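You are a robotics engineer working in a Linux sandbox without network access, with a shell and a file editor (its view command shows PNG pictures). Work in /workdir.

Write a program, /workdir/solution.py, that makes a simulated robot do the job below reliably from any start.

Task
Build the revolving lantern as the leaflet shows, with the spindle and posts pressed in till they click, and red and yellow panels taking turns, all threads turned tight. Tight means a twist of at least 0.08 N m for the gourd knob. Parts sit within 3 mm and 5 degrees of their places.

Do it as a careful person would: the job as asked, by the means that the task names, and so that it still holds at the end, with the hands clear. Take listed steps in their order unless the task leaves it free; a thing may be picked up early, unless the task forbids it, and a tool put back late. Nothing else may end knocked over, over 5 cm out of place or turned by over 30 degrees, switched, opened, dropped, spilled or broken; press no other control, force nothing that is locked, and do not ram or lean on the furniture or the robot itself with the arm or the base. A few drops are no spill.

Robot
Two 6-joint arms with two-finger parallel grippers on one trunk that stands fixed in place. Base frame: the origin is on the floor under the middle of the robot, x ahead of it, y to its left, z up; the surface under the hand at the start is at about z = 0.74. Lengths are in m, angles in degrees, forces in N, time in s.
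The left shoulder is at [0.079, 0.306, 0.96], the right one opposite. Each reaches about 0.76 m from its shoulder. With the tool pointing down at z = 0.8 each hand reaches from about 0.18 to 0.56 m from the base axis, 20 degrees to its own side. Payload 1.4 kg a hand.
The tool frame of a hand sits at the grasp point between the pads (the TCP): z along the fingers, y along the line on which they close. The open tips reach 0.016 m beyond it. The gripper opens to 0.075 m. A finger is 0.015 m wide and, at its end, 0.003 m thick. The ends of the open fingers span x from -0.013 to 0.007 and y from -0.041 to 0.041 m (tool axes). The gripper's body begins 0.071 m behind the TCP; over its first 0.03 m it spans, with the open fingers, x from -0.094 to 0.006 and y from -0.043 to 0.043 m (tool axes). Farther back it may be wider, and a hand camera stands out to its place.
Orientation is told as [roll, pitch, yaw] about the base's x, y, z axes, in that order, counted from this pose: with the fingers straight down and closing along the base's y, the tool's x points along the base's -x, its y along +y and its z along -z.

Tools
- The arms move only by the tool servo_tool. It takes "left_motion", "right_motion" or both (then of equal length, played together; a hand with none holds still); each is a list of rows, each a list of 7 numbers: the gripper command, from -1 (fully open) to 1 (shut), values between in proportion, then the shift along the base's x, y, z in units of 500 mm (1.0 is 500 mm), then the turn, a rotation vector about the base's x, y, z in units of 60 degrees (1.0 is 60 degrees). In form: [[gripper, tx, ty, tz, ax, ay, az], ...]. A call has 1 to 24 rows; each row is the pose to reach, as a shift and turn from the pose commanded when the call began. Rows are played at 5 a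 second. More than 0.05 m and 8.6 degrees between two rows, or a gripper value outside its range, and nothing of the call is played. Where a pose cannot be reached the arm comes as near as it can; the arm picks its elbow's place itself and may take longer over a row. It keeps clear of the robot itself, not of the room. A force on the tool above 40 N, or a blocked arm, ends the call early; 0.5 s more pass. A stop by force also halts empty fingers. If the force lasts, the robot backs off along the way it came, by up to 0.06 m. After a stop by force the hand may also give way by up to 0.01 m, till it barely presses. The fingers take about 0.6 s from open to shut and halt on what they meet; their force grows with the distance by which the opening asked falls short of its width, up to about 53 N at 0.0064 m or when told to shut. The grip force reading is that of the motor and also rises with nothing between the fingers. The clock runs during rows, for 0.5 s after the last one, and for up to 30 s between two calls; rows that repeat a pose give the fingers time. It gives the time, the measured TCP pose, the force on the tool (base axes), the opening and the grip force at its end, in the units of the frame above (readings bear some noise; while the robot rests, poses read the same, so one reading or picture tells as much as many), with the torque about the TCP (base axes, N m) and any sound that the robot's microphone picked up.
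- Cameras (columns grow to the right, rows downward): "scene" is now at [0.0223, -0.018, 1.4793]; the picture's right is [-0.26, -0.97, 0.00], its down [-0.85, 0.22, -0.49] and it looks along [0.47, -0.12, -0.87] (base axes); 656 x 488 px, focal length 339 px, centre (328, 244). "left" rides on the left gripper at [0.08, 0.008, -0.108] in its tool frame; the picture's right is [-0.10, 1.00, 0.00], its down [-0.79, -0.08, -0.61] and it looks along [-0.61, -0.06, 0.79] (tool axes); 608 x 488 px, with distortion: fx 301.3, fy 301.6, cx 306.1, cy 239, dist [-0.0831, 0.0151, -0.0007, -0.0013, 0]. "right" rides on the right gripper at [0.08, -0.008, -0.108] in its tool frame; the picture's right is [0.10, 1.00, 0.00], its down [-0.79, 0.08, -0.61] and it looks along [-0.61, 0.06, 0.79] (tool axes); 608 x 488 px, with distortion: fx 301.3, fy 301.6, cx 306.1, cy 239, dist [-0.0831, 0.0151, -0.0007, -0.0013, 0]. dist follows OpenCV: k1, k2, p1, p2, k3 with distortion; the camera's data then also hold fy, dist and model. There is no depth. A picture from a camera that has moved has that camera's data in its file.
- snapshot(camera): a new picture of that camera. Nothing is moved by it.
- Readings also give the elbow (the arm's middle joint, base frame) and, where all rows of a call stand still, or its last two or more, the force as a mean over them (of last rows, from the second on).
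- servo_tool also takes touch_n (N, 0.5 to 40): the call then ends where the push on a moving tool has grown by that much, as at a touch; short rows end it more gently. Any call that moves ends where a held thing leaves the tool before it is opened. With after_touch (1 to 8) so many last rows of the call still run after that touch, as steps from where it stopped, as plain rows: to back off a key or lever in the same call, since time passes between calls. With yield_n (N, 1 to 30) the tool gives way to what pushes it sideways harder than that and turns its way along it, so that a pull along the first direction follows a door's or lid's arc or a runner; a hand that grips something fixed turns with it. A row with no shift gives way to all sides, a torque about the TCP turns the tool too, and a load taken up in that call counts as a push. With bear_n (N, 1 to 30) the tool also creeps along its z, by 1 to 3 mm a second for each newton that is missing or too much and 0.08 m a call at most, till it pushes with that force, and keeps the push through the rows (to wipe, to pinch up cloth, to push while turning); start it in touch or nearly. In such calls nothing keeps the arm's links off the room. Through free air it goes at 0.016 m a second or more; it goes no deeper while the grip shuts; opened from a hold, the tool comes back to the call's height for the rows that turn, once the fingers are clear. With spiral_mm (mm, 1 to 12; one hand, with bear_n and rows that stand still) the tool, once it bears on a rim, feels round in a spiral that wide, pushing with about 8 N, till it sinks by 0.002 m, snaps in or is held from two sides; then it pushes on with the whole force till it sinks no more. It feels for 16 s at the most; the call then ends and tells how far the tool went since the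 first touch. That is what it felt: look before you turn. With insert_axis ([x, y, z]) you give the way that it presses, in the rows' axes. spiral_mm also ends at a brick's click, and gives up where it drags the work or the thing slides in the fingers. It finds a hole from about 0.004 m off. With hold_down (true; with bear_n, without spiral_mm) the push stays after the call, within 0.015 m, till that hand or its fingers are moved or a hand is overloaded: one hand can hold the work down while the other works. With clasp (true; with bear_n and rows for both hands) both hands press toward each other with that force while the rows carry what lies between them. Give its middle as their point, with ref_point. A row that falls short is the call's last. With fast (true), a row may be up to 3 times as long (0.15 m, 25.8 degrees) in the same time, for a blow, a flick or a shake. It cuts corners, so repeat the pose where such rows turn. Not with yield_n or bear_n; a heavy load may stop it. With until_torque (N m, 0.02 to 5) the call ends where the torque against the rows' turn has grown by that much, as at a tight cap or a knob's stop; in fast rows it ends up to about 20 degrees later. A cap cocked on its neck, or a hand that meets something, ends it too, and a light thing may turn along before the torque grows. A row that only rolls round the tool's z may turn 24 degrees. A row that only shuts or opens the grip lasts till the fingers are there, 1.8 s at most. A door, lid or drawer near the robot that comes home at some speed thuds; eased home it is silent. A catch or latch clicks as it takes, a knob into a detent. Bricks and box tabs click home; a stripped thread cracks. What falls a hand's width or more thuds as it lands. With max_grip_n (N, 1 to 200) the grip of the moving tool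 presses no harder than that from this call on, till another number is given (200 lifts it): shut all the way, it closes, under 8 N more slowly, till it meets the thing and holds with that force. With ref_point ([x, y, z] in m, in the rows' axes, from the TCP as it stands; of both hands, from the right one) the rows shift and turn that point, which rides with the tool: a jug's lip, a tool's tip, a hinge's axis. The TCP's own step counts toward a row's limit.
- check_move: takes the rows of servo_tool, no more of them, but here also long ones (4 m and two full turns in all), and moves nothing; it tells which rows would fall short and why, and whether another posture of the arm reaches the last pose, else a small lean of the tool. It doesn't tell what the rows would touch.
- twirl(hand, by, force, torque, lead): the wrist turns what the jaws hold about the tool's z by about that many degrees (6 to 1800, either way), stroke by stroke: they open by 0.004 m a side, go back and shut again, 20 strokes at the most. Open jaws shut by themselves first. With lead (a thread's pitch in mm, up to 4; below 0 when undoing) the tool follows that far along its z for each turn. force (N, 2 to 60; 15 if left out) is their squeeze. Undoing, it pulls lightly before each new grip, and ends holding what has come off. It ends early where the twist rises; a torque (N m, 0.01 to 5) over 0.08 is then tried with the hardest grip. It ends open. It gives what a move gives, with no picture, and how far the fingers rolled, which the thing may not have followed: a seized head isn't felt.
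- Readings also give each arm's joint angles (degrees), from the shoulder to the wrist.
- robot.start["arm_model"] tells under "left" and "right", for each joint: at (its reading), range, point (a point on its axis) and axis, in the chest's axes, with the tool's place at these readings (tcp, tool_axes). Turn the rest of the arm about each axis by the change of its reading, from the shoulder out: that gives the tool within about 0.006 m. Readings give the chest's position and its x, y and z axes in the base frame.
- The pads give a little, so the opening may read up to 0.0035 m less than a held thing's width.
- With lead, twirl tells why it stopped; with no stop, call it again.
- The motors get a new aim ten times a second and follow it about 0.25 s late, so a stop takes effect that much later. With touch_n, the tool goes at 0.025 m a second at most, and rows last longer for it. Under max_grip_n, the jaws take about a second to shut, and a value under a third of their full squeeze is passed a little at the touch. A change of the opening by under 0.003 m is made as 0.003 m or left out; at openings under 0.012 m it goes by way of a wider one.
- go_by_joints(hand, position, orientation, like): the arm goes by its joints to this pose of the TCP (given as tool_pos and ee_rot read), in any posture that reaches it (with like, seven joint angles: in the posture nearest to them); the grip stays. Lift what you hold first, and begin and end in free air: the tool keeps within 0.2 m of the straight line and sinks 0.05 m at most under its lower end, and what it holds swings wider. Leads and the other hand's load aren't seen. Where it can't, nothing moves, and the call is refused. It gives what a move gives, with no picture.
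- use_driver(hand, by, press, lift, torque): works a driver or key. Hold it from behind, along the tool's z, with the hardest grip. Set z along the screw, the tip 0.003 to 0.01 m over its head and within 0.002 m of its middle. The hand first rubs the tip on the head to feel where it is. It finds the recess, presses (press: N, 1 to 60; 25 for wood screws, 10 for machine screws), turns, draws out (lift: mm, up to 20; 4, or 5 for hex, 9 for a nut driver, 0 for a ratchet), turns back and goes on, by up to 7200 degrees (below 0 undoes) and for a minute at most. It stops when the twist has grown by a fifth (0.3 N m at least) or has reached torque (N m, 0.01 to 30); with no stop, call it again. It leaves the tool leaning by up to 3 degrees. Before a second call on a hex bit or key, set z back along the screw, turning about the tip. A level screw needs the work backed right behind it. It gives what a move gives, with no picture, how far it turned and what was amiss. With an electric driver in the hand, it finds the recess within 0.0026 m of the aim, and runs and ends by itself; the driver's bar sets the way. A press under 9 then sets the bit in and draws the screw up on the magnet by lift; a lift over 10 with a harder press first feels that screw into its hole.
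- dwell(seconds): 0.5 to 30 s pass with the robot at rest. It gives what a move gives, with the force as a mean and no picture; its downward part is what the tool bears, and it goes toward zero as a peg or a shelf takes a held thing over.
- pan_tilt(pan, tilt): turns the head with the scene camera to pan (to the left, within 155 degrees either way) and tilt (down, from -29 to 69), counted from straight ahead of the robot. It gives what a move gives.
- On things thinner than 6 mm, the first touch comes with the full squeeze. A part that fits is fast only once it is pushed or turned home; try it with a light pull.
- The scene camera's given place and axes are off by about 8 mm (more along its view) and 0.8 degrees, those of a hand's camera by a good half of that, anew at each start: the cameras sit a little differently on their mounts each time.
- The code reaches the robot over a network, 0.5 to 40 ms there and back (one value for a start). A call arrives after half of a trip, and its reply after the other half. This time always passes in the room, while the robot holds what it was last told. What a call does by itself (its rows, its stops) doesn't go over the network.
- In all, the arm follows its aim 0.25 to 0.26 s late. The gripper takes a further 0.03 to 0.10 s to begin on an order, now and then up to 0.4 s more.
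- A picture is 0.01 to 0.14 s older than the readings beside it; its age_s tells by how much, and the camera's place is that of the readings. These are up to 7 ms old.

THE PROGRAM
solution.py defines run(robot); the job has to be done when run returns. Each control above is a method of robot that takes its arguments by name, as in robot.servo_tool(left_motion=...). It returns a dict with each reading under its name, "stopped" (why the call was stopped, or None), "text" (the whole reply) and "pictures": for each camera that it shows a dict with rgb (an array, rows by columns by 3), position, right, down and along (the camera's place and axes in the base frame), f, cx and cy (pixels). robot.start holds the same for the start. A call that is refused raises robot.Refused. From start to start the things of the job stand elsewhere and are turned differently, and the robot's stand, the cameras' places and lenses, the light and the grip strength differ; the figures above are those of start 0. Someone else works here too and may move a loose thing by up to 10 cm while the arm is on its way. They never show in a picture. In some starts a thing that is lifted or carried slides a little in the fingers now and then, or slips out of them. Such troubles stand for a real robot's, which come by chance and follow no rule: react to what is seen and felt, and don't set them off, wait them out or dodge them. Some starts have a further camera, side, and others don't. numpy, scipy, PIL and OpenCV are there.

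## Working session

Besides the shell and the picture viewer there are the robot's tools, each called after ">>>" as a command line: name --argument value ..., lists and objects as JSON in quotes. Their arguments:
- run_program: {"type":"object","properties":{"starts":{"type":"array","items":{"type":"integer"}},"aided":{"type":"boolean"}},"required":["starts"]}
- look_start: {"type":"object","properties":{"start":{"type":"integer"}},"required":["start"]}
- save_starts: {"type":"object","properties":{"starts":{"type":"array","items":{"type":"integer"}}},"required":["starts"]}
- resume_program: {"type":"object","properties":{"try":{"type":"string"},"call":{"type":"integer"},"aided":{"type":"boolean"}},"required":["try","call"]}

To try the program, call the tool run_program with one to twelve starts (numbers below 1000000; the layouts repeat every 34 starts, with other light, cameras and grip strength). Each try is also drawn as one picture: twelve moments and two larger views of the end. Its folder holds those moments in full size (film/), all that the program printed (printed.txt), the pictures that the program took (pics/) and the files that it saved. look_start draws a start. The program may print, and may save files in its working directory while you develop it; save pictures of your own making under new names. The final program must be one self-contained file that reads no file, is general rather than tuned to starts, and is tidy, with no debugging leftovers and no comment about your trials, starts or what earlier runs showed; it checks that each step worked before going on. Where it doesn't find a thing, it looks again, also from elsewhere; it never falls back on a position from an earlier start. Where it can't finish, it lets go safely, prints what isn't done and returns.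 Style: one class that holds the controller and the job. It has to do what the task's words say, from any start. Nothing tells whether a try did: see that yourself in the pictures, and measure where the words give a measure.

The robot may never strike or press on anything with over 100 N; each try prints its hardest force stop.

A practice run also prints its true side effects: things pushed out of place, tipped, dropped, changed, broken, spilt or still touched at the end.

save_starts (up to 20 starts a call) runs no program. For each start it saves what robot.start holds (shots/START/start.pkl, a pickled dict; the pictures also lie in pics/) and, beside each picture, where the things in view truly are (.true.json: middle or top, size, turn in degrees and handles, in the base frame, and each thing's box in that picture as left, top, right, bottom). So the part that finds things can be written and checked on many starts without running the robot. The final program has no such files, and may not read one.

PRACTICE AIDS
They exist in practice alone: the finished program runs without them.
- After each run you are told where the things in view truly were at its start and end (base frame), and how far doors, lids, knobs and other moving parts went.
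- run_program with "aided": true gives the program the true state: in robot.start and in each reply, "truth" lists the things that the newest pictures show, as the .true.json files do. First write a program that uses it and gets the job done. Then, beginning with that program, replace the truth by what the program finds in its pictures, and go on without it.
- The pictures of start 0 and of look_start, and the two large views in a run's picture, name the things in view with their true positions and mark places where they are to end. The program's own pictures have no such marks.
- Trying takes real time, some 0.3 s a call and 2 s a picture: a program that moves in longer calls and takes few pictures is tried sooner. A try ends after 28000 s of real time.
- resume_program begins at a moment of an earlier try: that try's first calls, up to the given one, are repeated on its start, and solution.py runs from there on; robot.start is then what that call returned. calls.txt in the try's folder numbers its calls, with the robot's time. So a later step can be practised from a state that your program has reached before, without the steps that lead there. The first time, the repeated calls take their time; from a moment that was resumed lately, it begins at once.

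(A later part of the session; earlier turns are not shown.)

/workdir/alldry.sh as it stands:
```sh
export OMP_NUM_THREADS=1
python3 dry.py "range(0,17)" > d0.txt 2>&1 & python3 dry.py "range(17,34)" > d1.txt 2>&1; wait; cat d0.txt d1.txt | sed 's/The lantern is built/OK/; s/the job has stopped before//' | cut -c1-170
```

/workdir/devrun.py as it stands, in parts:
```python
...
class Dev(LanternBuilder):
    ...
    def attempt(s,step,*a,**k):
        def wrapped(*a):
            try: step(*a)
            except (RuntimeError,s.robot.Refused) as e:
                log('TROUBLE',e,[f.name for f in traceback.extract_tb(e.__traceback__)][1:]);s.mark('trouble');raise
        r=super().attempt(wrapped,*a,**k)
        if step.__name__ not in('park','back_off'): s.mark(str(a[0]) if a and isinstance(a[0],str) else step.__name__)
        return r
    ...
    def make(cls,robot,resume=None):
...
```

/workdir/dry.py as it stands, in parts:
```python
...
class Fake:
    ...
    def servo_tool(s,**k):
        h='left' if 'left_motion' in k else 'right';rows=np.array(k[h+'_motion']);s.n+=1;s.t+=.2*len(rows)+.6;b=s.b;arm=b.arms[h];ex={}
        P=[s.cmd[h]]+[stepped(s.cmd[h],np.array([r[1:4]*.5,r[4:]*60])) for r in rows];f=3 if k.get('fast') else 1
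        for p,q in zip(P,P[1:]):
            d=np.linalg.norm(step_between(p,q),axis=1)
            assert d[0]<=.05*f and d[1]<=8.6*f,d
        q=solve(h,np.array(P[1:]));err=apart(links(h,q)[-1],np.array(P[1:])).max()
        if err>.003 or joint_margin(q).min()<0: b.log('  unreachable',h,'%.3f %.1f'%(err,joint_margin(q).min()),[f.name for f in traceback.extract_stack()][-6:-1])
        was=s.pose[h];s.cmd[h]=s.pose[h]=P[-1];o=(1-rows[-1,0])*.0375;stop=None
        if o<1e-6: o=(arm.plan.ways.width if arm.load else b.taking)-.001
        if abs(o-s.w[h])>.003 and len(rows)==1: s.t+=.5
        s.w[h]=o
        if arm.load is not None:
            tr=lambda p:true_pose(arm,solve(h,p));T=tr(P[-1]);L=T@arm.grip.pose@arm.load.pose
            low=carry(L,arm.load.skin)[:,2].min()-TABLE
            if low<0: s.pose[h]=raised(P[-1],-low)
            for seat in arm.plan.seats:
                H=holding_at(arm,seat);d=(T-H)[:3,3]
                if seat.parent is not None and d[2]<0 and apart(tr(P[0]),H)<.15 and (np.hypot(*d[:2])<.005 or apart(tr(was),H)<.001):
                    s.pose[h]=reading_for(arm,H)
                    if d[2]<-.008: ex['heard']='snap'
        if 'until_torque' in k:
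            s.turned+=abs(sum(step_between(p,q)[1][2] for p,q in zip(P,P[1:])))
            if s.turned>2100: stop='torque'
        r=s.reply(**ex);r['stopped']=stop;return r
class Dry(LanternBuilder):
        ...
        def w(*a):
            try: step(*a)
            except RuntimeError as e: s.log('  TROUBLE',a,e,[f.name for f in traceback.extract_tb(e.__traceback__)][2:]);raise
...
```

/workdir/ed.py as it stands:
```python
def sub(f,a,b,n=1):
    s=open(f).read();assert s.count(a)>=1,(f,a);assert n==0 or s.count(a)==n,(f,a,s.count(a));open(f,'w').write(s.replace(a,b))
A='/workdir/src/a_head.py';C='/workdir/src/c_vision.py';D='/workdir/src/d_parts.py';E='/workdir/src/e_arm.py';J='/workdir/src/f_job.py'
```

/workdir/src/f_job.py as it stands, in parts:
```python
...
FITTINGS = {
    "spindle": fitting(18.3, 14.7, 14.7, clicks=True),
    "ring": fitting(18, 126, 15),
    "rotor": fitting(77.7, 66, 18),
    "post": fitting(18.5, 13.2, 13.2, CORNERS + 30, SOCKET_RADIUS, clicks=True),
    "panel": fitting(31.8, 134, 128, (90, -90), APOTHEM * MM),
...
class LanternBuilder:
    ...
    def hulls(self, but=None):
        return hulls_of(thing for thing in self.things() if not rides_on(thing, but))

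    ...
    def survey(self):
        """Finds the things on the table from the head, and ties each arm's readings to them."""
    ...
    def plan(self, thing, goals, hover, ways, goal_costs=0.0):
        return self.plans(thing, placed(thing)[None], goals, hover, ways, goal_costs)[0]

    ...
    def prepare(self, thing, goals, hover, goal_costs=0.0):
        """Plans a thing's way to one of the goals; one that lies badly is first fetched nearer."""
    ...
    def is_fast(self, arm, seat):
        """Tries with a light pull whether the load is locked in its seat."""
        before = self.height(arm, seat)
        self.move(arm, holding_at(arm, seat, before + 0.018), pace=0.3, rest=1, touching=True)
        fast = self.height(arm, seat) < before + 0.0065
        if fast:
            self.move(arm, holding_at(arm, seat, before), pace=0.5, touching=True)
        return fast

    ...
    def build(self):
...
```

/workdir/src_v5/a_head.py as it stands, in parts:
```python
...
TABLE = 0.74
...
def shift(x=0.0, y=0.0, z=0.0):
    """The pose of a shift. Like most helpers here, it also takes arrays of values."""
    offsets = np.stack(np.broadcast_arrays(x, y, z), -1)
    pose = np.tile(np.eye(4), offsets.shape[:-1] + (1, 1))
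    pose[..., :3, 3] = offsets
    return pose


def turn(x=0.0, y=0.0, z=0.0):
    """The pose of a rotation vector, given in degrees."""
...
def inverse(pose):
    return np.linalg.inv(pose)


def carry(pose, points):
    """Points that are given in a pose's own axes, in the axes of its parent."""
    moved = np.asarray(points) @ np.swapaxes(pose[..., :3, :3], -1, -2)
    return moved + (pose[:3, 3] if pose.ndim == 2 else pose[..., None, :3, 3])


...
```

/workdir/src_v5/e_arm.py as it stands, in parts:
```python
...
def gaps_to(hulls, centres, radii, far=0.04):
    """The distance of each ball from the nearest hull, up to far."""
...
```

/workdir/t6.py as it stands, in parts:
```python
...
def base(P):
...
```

```bash
cd /workdir && cut -c1-185 runs/030_start328/log.txt
```

```text
  #156 t159.4  l 1rows g0 d[-0.3  0.2 -7.9] r[ 0.2 -0.4  0. ] -> [ 246.  -125.7  893.3] F[-0.4, -0.4, 3.7] M[0.12, 0.02, 0.03] w17.2  
rel post 2 [-0.87 -0.32  0.46 -0.09  0.44 -0.01] seen 0.57
  #157 t160.5  l 3rows g0 d[ 0.3  0.4 22.5] r[-0. -0. -0.] -> [ 245.8 -124.1  905.2] F[0.7, 0.6, -0.9] M[-0.01, 0.02, -0.05] w17.2  
rel post 2 [-0.47  2.64 12.31  0.58  0.26 -0.03] seen 0.57
FAST before False
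  #158 t161.8  r 3rows g75 d[ 61.9  46.3 -23.6] r[ 0.1 -0.3 11.6] -> [ 266.6 -336.8  908.3] F[-0.7, 0.6, 0.3] M[-0.02, 0.03, 0.03] w74.6  
  #159 t162.7  l 2rows g0 d[ 0.2  0.2 12.7] r[-0. -0. -0.] -> [ 245.7 -124.2  918. ] F[-1.5, 0.5, -0.8] M[0.01, -0.01, -0.03] w17.2  
LOOK #161 left 0.71s tool[ 0.04  0.37  0.16 -0.08  0.02 -0.09] grip[ 0.26 -0.   -0.32 -0.02 -0.34  0.01] all 0.61 base:0.76/580(0.9) postrack:0.94/31(1.2) panelrack:0.57/204(1.9) knob:0
  #162 t164.2  l 1rows g0 d[-0.8 -1.2 -7. ] r[-0.1  0.1 -0.2] -> [ 246.  -126.   914.4] F[0.2, 0.1, -0.4] M[-0.02, 0.03, -0.01] w17.2  
LOOK #164 left 0.67s tool[-0.14  0.3  -0.33  0.03 -0.03  0.02] grip[ 0.14 -0.01 -0.06 -0.01 -0.12 -0.  ] all 0.62 base:0.73/576(0.1) postrack:0.94/31(0.5) panelrack:0.57/208(2.1) knob:0
  #165 t165.6  l 1rows g0 d[-0.9 -0.1 -4.6] r[ 0.1  0.1 -0.2] -> [ 245.2 -125.7  912.2] F[1.0, -1.9, -0.3] M[0.03, -0.01, 0.06] w17.2  
  #166 t166.3  l 1rows g0 d[-0.2 -0.3 -2. ] r[0.2 0.1 0. ] -> [ 245.5 -126.3  911.2] F[0.0, -0.4, 0.0] M[0.01, 0.0, 0.05] w17.2  
  #167 t167.0  l 1rows g0 d[-0.5  0.1 -1.2] r[ 0.1  0.1 -0. ] -> [ 244.8 -125.3  908.2] F[-2.1, 5.9, -2.0] M[-0.06, 0.05, -0.08] w17.2  
  #168 t167.8  l 1rows g0 d[ 0.1 -0.7  1.2] r[-0.   0.1 -0. ] -> [ 244.6 -126.2  909.1] F[0.5, -1.3, 0.3] M[0.05, -0.01, -0.01] w17.2  
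  #169 t169.1  l 4rows g0 d[  0.1  -0.1 -12.5] r[ 0.  0. -0.] -> [ 243.9 -126.9  900.1] F[2.1, -3.6, 0.7] M[0.06, -0.02, -0.05] w17.2  
rel post 2 [-1.13 -0.51  7.57 -0.06  0.05 -0.13] seen 0.57
  #170 t170.0  l 2rows g0 d[-0.1 -0.1 -8.2] r[0. 0. 0.] -> [ 244.9 -126.5  893.5] F[0.1, 0.5, 1.5] M[0.03, 0.02, -0.01] w17.2  
  #172 t172.0  l 7rows g0 d[ -5.6  12.8 -16.2] r[ 4.   1.8 -0. ] -> [ 245.2 -126.4  892.6] F[-2.1, 4.1, 4.3] M[-0.04, -0.09, 0.01] w17.2  
  #174 t173.7  l 6rows g0 d[ -4.1   9.1 -14.2] r[ 2.7  1.2 -0. ] -> [ 243.8 -126.7  892.2] F[0.4, -1.0, 9.8] M[0.02, -0.04, 0.02] w17.2  
  #176 t175.4  l 6rows g0 d[ -4.2   9.5 -13.1] r[ 2.7  1.2 -0. ] -> [ 242.9 -125.8  890.4] F[-1.9, 3.7, 11.2] M[-0.18, -0.05, -0.05] w17.2  {'heard': 'snap'}
  #178 t177.2  l 6rows g0 d[ -4.5  10.1 -13.8] r[ 2.7  1.2 -0. ] -> [ 244.1 -124.7  889.9] F[-0.7, 0.9, 18.9] M[-0.25, -0.16, 0.09] w17.2  
  #180 t178.9  l 6rows g0 d[ -4.6  10.3 -11.9] r[ 2.7  1.2 -0. ] -> [ 243.4 -123.9  889. ] F[-0.8, 1.7, 20.3] M[-0.14, -0.08, 0.02] w17.2  
  #182 t180.8  l 6rows g0 d[ -4.7  10.7 -11.6] r[ 2.7  1.2 -0. ] -> [ 241.1 -122.6  885.4] F[-1.9, 3.8, 23.5] M[-0.53, -0.25, -0.05] w17.2  
  #184 t182.2  l 6rows g0 d[ -5.1  11.6 -13.5] r[ 2.7  1.2 -0. ] -> [ 243.6 -126.2  891.9] F[0.2, 0.3, 2.5] M[-0.03, 0.03, 0.02] w17.2  {'stopped': 'stopped in row 5 (left hand): the ar
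rel post 2 [-0.84  0.72 -0.64  0.11 -0.07 -0.17] seen 0.57
  #185 t183.0  l 1rows g0 d[ 1.1 -0.2  0.7] r[-0.1  0.   0.2] -> [ 244.1 -126.2  892. ] F[-0.3, 2.2, 2.1] M[-0.08, 0.01, 0.07] w17.2  {'stops so far': 1}
rel post 2 [-0.46  0.8  -0.55  0.2  -0.02 -0.16] seen 0.57
  #186 t184.1  l 3rows g0 d[ 0.2  0.3 17.4] r[-0. -0. -0.] -> [ 239.3 -122.1  896.9] F[-1.5, 3.9, -3.9] M[-0.31, 0.04, -0.01] w17.2  {'stops so far': 1}
rel post 2 [-6.98  9.    4.3   1.6   1.23 -0.39] seen 0.57
  #187 t184.8  l 1rows g0 d[ -0.3  -0.3 -18. ] r[0. 0. 0.] -> [ 236.5 -121.2  892.1] F[-1.1, 0.6, 7.8] M[-0.32, -0.13, 0.09] w17.2  {'stops so far': 1}
{'spindle', 'post 2', 'post 1', 'deaf'}
  #188 t186.6  l 1rows g30 d[0. 0. 0.] r[0. 0. 0.] -> [ 235.2 -122.1  892.9] F[0.0, 0.0, 0.6] M[0.0, -0.02, 0.0] w30.1  {'stops so far': 1}
  #189 t187.5  l 2rows g30 d[-8.6  5.3 55.9] r[1.6 1.7 0.2] -> [ 232.8 -115.1  937. ] F[-1.9, 4.8, -2.4] M[-0.04, -0.02, 0.01] w30.1  {'stops so far': 1}
LOOK #191 left 0.50s tool[-0.56  0.23  0.04  0.05 -0.09  0.  ]  all 0.63 base:0.69/579(11.6) postrack:0.84/37(1.3) panelrack:0.52/227(1.4) knob:0.95/37(0.7) post2:0.69/193(10.9)
released post 2 [-0.48  0.27  0.04 -0.02  0.06  0.04] seen 0.69
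PLAN post 3 1 0.0s cost 1.8 left [523.68 252.52 872.87 -10.38 -18.15 -59.03] [393.43 -64.13 885.44  -7.84 -18.98 -44.39]
PLAN post 3 1 0.0s cost 1.8 left [523.68 252.52 872.87 -10.38 -18.15 -59.03] [393.43 -64.13 885.44  -7.84 -18.98 -44.39]
  #192 t191.9  l 16rows g30 d[284.9 348.4 -12.1] r[ -4.1  -3.1 -13.8] -> [517.4 234.5 925.1] F[-3.6, 0.3, -1.8] M[0.03, 0.01, 0.0] w30.1  {'stops so far': 1}
LOOK #193 left 0.30s tool[ 0.28  1.   -0.2  -0.02  0.   -0.04]  all 0.72 base:0.78/329(1.5) crown:0.92/290(2.0) postrack:0.73/199(1.3) panelrack:0.63/27(1.6) post3:0.56/128(1.4)
  #194 t192.9  l 1rows g30 d[-1.6 -2.7 -5.1] r[-0.4  0.2  1. ] -> [515.5 232.4 918. ] F[-3.0, 0.1, -1.2] M[0.06, -0.05, -0.04] w30.1  {'stops so far': 1}
  #195 t193.7  l 1rows g30 d[ 0.7 -1.5  2.4] r[-0.3 -0.1  0.1] -> [516.3 230.5 920.3] F[1.5, 0.9, 0.9] M[0.02, 0.01, -0.01] w30.1  {'stops so far': 1}
  #196 t194.6  l 2rows g30 d[ -0.2  -0.2 -45.4] r[-0.1  0.2  0.1] -> [516.5 230.6 879.5] F[-2.4, -0.1, 1.4] M[0.05, 0.05, 0.03] w30.1  {'stops so far': 1}
LOOK #197 left 0.29s tool[-0.17 -0.32  0.09  0.07 -0.02  0.04]  all 0.72 base:0.76/321(0.9) crown:0.92/369(0.6) postrack:0.83/253(1.0) panelrack:0.67/21(0.7) post3:0.66/165(1.0)
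  #198 t195.6  l 1rows g30 d[-0.4  1.5 -6.6] r[-0.   0.2  0.6] -> [516.7 230.4 873.2] F[-0.2, 0.1, 0.7] M[0.05, 0.03, -0.02] w30.1  {'stops so far': 1}
  #199 t196.3  l 1rows g30 d[-0.5  1.3 -0.9] r[-0.   0.1  0.1] -> [515.6 231.1 871.7] F[3.3, -0.2, 0.7] M[0.01, -0.01, 0.0] w30.1  {'stops so far': 1}
  #200 t197.1  l 1rows g30 d[0.4 0.8 0.3] r[-0.  -0.1 -0.1] -> [515.5 231.1 871.3] F[-0.5, -0.5, 0.3] M[-0.04, 0.01, -0.01] w30.1  {'stops so far': 1}
  #201 t198.0  l 1rows g0 d[0. 0. 0.] r[0. 0. 0.] -> [516.  231.3 870.9] F[0.2, -0.4, 1.0] M[0.02, 0.03, 0.02] w17.3  {'stops so far': 1}
  #202 t199.1  l 3rows g0 d[ 0.6  0.2 29.4] r[-0.  -0.2 -0. ] -> [515.1 231.8 894.3] F[1.0, -0.1, -1.4] M[0.03, 0.0, -0.01] w17.3  {'stops so far': 1}
  #203 t200.5  r 4rows g75 d[ 49.9  57.2 -42.2] r[  2.3  -2.9 -18.3] -> [ 315.9 -279.2  866.9] F[1.3, -1.4, 0.1] M[0.03, 0.02, 0.05] w74.6  {'stops so far': 1}
  #204 t203.3  l 11rows g0 d[-129.  -315.    23.8] r[ 0.2  0.6 13.2] -> [385.4 -83.9 919.1] F[1.4, -1.5, 1.0] M[-0.02, -0.01, -0.05] w17.3  {'stops so far': 1}
LOOK #206 left 0.60s tool[ 0.39 -0.9   0.35 -0.04 -0.09  0.09] grip[-0.43 -0.06  0.06 -0.41  0.16  0.17] all 0.61 base:0.67/546(1.5) crown:0.62/24(1.0) postrack:0.92/24(0.7) panelrack:0
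  #207 t204.6  l 1rows g0 d[ 1.2  2.3 -9.5] r[-0.3  0.1  0.1] -> [386.8 -80.7 909.3] F[5.7, -7.0, 1.4] M[0.04, 0.06, 0.04] w17.3  {'stops so far': 1}
LOOK #209 left 0.69s tool[-0.02  0.04 -0.04 -0.03  0.02 -0.06] grip[-0.23 -0.06 -0.19 -0.05  0.26  0.03] all 0.60 base:0.68/554(0.2) crown:0.60/25(0.8) postrack:0.92/24(0.8) panelrack:0
  #210 t206.1  l 1rows g0 d[ 0.2 -0.4 -4. ] r[-0.3 -0.4 -0.1] -> [387.5 -81.2 906.9] F[3.2, -4.6, 0.1] M[0.04, 0.03, 0.03] w17.3  {'stops so far': 1}
  #211 t207.4  l 4rows g0 d[ -0.5  -0.2 -14.2] r[-0.1 -0.2 -0.1] -> [386.9 -80.7 891.6] F[-2.2, 3.3, -0.2] M[-0.03, 0.01, 0.02] w17.2  {'stops so far': 1}
rel post 3 [-0.25  0.7   3.41 -0.01  0.18  0.15] seen 0.73
  #212 t208.3  l 2rows g0 d[-0.1 -0.1 -8.2] r[ 0. -0.  0.] -> [386.4 -80.9 888.8] F[1.8, -2.1, 2.8] M[0.06, 0.04, -0.04] w17.2  {'stops so far': 1}
  #214 t210.3  l 7rows g0 d[ -9.4  11.4 -19.6] r[ 3.6  3.  -0.1] -> [386.2 -80.1 888.3] F[1.7, -1.2, 6.3] M[-0.05, -0.05, 0.0] w17.2  {'stops so far': 1}
  #216 t212.2  l 7rows g0 d[ -6.8   8.1 -15.7] r[ 2.4  2.  -0. ] -> [386.1 -79.9 887.1] F[-2.5, 1.6, 9.5] M[-0.02, -0.01, 0.02] w17.2  {'stops so far': 1}
  #218 t213.9  l 6rows g0 d[ -7.2   8.6 -15.7] r[ 2.4  2.  -0. ] -> [385.2 -80.  885.4] F[-3.8, 2.9, 10.1] M[-0.01, -0.11, -0.03] w17.2  {'heard': 'snap', 'stops so far': 1}
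rel post 3 [-1.29  2.12 -2.8   0.08  0.02 -0.28] seen 0.73
  #219 t215.1  l 3rows g0 d[ 23.4 -28.   55.1] r[-8.5 -7.1  0.1] -> [386.9 -81.2 887.5] F[-4.4, 3.0, -2.2] M[0.14, -0.31, 0.08] w17.2  {'stops so far': 1}
  #220 t216.4  l 1rows g30 d[0. 0. 0.] r[0. 0. 0.] -> [386.3 -81.5 887.9] F[0.1, -0.2, 0.4] M[0.04, 0.0, 0.0] w30.2  {'stops so far': 1}
  #221 t217.4  l 2rows g30 d[-0.   0.9 54.6] r[-0.  -0.3 -0.3] -> [387.5 -80.1 944.4] F[-5.7, 6.5, -2.5] M[-0.04, 0.0, 0.03] w30.2  {'stops so far': 1}
LOOK #223 left 0.48s tool[-0.38  0.12 -0.25 -0.03 -0.06 -0.01]  all 0.62 base:0.67/545(0.2) crown:0.69/26(0.9) postrack:0.91/23(0.7) panelrack:0.68/292(0.3) knob:0.93/46(0.4) post3:0.73
released post 3 [-0.4   0.25 -0.61  0.3   0.05 -0.23] seen 0.73
=== MARK post 3 call 223 t 217.4
```

```bash
cd /workdir && python3 - <<'EOF'
from ed import *
sub(J,"before + 0.018), pace=0.3","before + 0.016), pace=0.3")
sub(J,"before + 0.0065","before + 0.0055")
EOF
cat > t56.py <<'EOF'
from t27 import *
import io,contextlib
class Stop(Exception): pass
def ready(S,name):
    b=make(S);b.survey();b.attempt(b.place_base)
    for n in('spindle','ring','rotor'):
        if n==name: return b
        t=b.kit[n];t.parent=b.base;t.pose=FITTINGS[n].seats[0]
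    for k in range(6):
        for kind,a in(('post',0),('panel',30)): t=b.kit['%s %d'%(kind,k+1)];t.parent=b.base;t.pose=turn(z=60*k+a)@FITTINGS[kind].seats[0]
    return b
def cost(b,t):
    def reloc(thing,plan,pose,rest=None): raise Stop(plan.cost)
    b.relocate=reloc;w=FITTINGS[t.kind]
    try: return b.prepare(t,b.base.pose@w.seats,w.clear+.018).cost
    except Stop as e: return e.args[0]
    except RuntimeError: return np.inf
name=sys.argv[1];R={'ring':.028,'rotor':.052,'crown':.11}[name];rng=np.random.default_rng(1);tot=0;nb=0
for S in eval(sys.argv[2]):
    with contextlib.redirect_stdout(io.StringIO()): b=ready(S,name)
    t=b.kit[name];c0=t.pose[:2,3].copy();bad=[];n=0;cs=[]
    for _ in range(200):
        a=rng.uniform(0,2*np.pi);r=rng.uniform(.04,.1);p=c0+r*np.array([np.cos(a),np.sin(a)]);h=rng.uniform(0,360)
        t.pose=shift(*p,TABLE)@turn(z=h)
        if gaps_to(b.hulls(t),np.array([[*p,.75]]),R)[0]<.015 or p[0]<.165+R: continue
        x,y,_=carry(inverse(b.kit['leaflet'].pose),(*p,TABLE))
        if x>-R-.015 and abs(y)<.21+R: continue
        n+=1;c=cost(b,t);cs.append(c)
        if not np.isfinite(c): bad.append('(%.0f,%.0f)'%(*p*1000,))
        if n==8: break
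    tot+=n;nb+=len(bad)
    if bad: print(name,S,(c0*1000).round(),'median %.1f'%np.median(cs),len(bad),' '.join(bad),flush=True)
print(name,nb,'of',tot)
EOF
export OMP_NUM_THREADS=1; (F=1 python3 t56.py ring "range(34)" > d0.txt 2>&1 & (F=1 python3 t56.py rotor "range(34)"; F=1 python3 t56.py crown "range(34)") > d1.txt 2>&1; wait); cat d0.txt d1.txt | cut -c1-200
```

```text
ring 24 [ 682. -390.] median inf 6 (727,-378) (681,-333) (738,-463) (704,-332) (694,-331) (602,-375)
ring 30 [ 603. -225.] median 10.9 1 (593,-172)
ring 7 of 272
rotor 0 of 272
crown 0 of 272
```

```bash
cd /workdir && cat > solution.py <<'EOF'
exec(open('/workdir/devrun.py').read())
@guarded
def run(robot): Dev.make(robot).build()
EOF
python3 - <<'EOF'
from ed import *
sub('/workdir/dry.py',"                    if d[2]<-.008: ex['heard']='snap'","                    if d[2]<-.008 and arm.plan.ways.presses: ex['heard']='snap'")
EOF
F=3 bash alldry.sh | grep -v "^[0-9]* OK"
```

```text
(no output)
```

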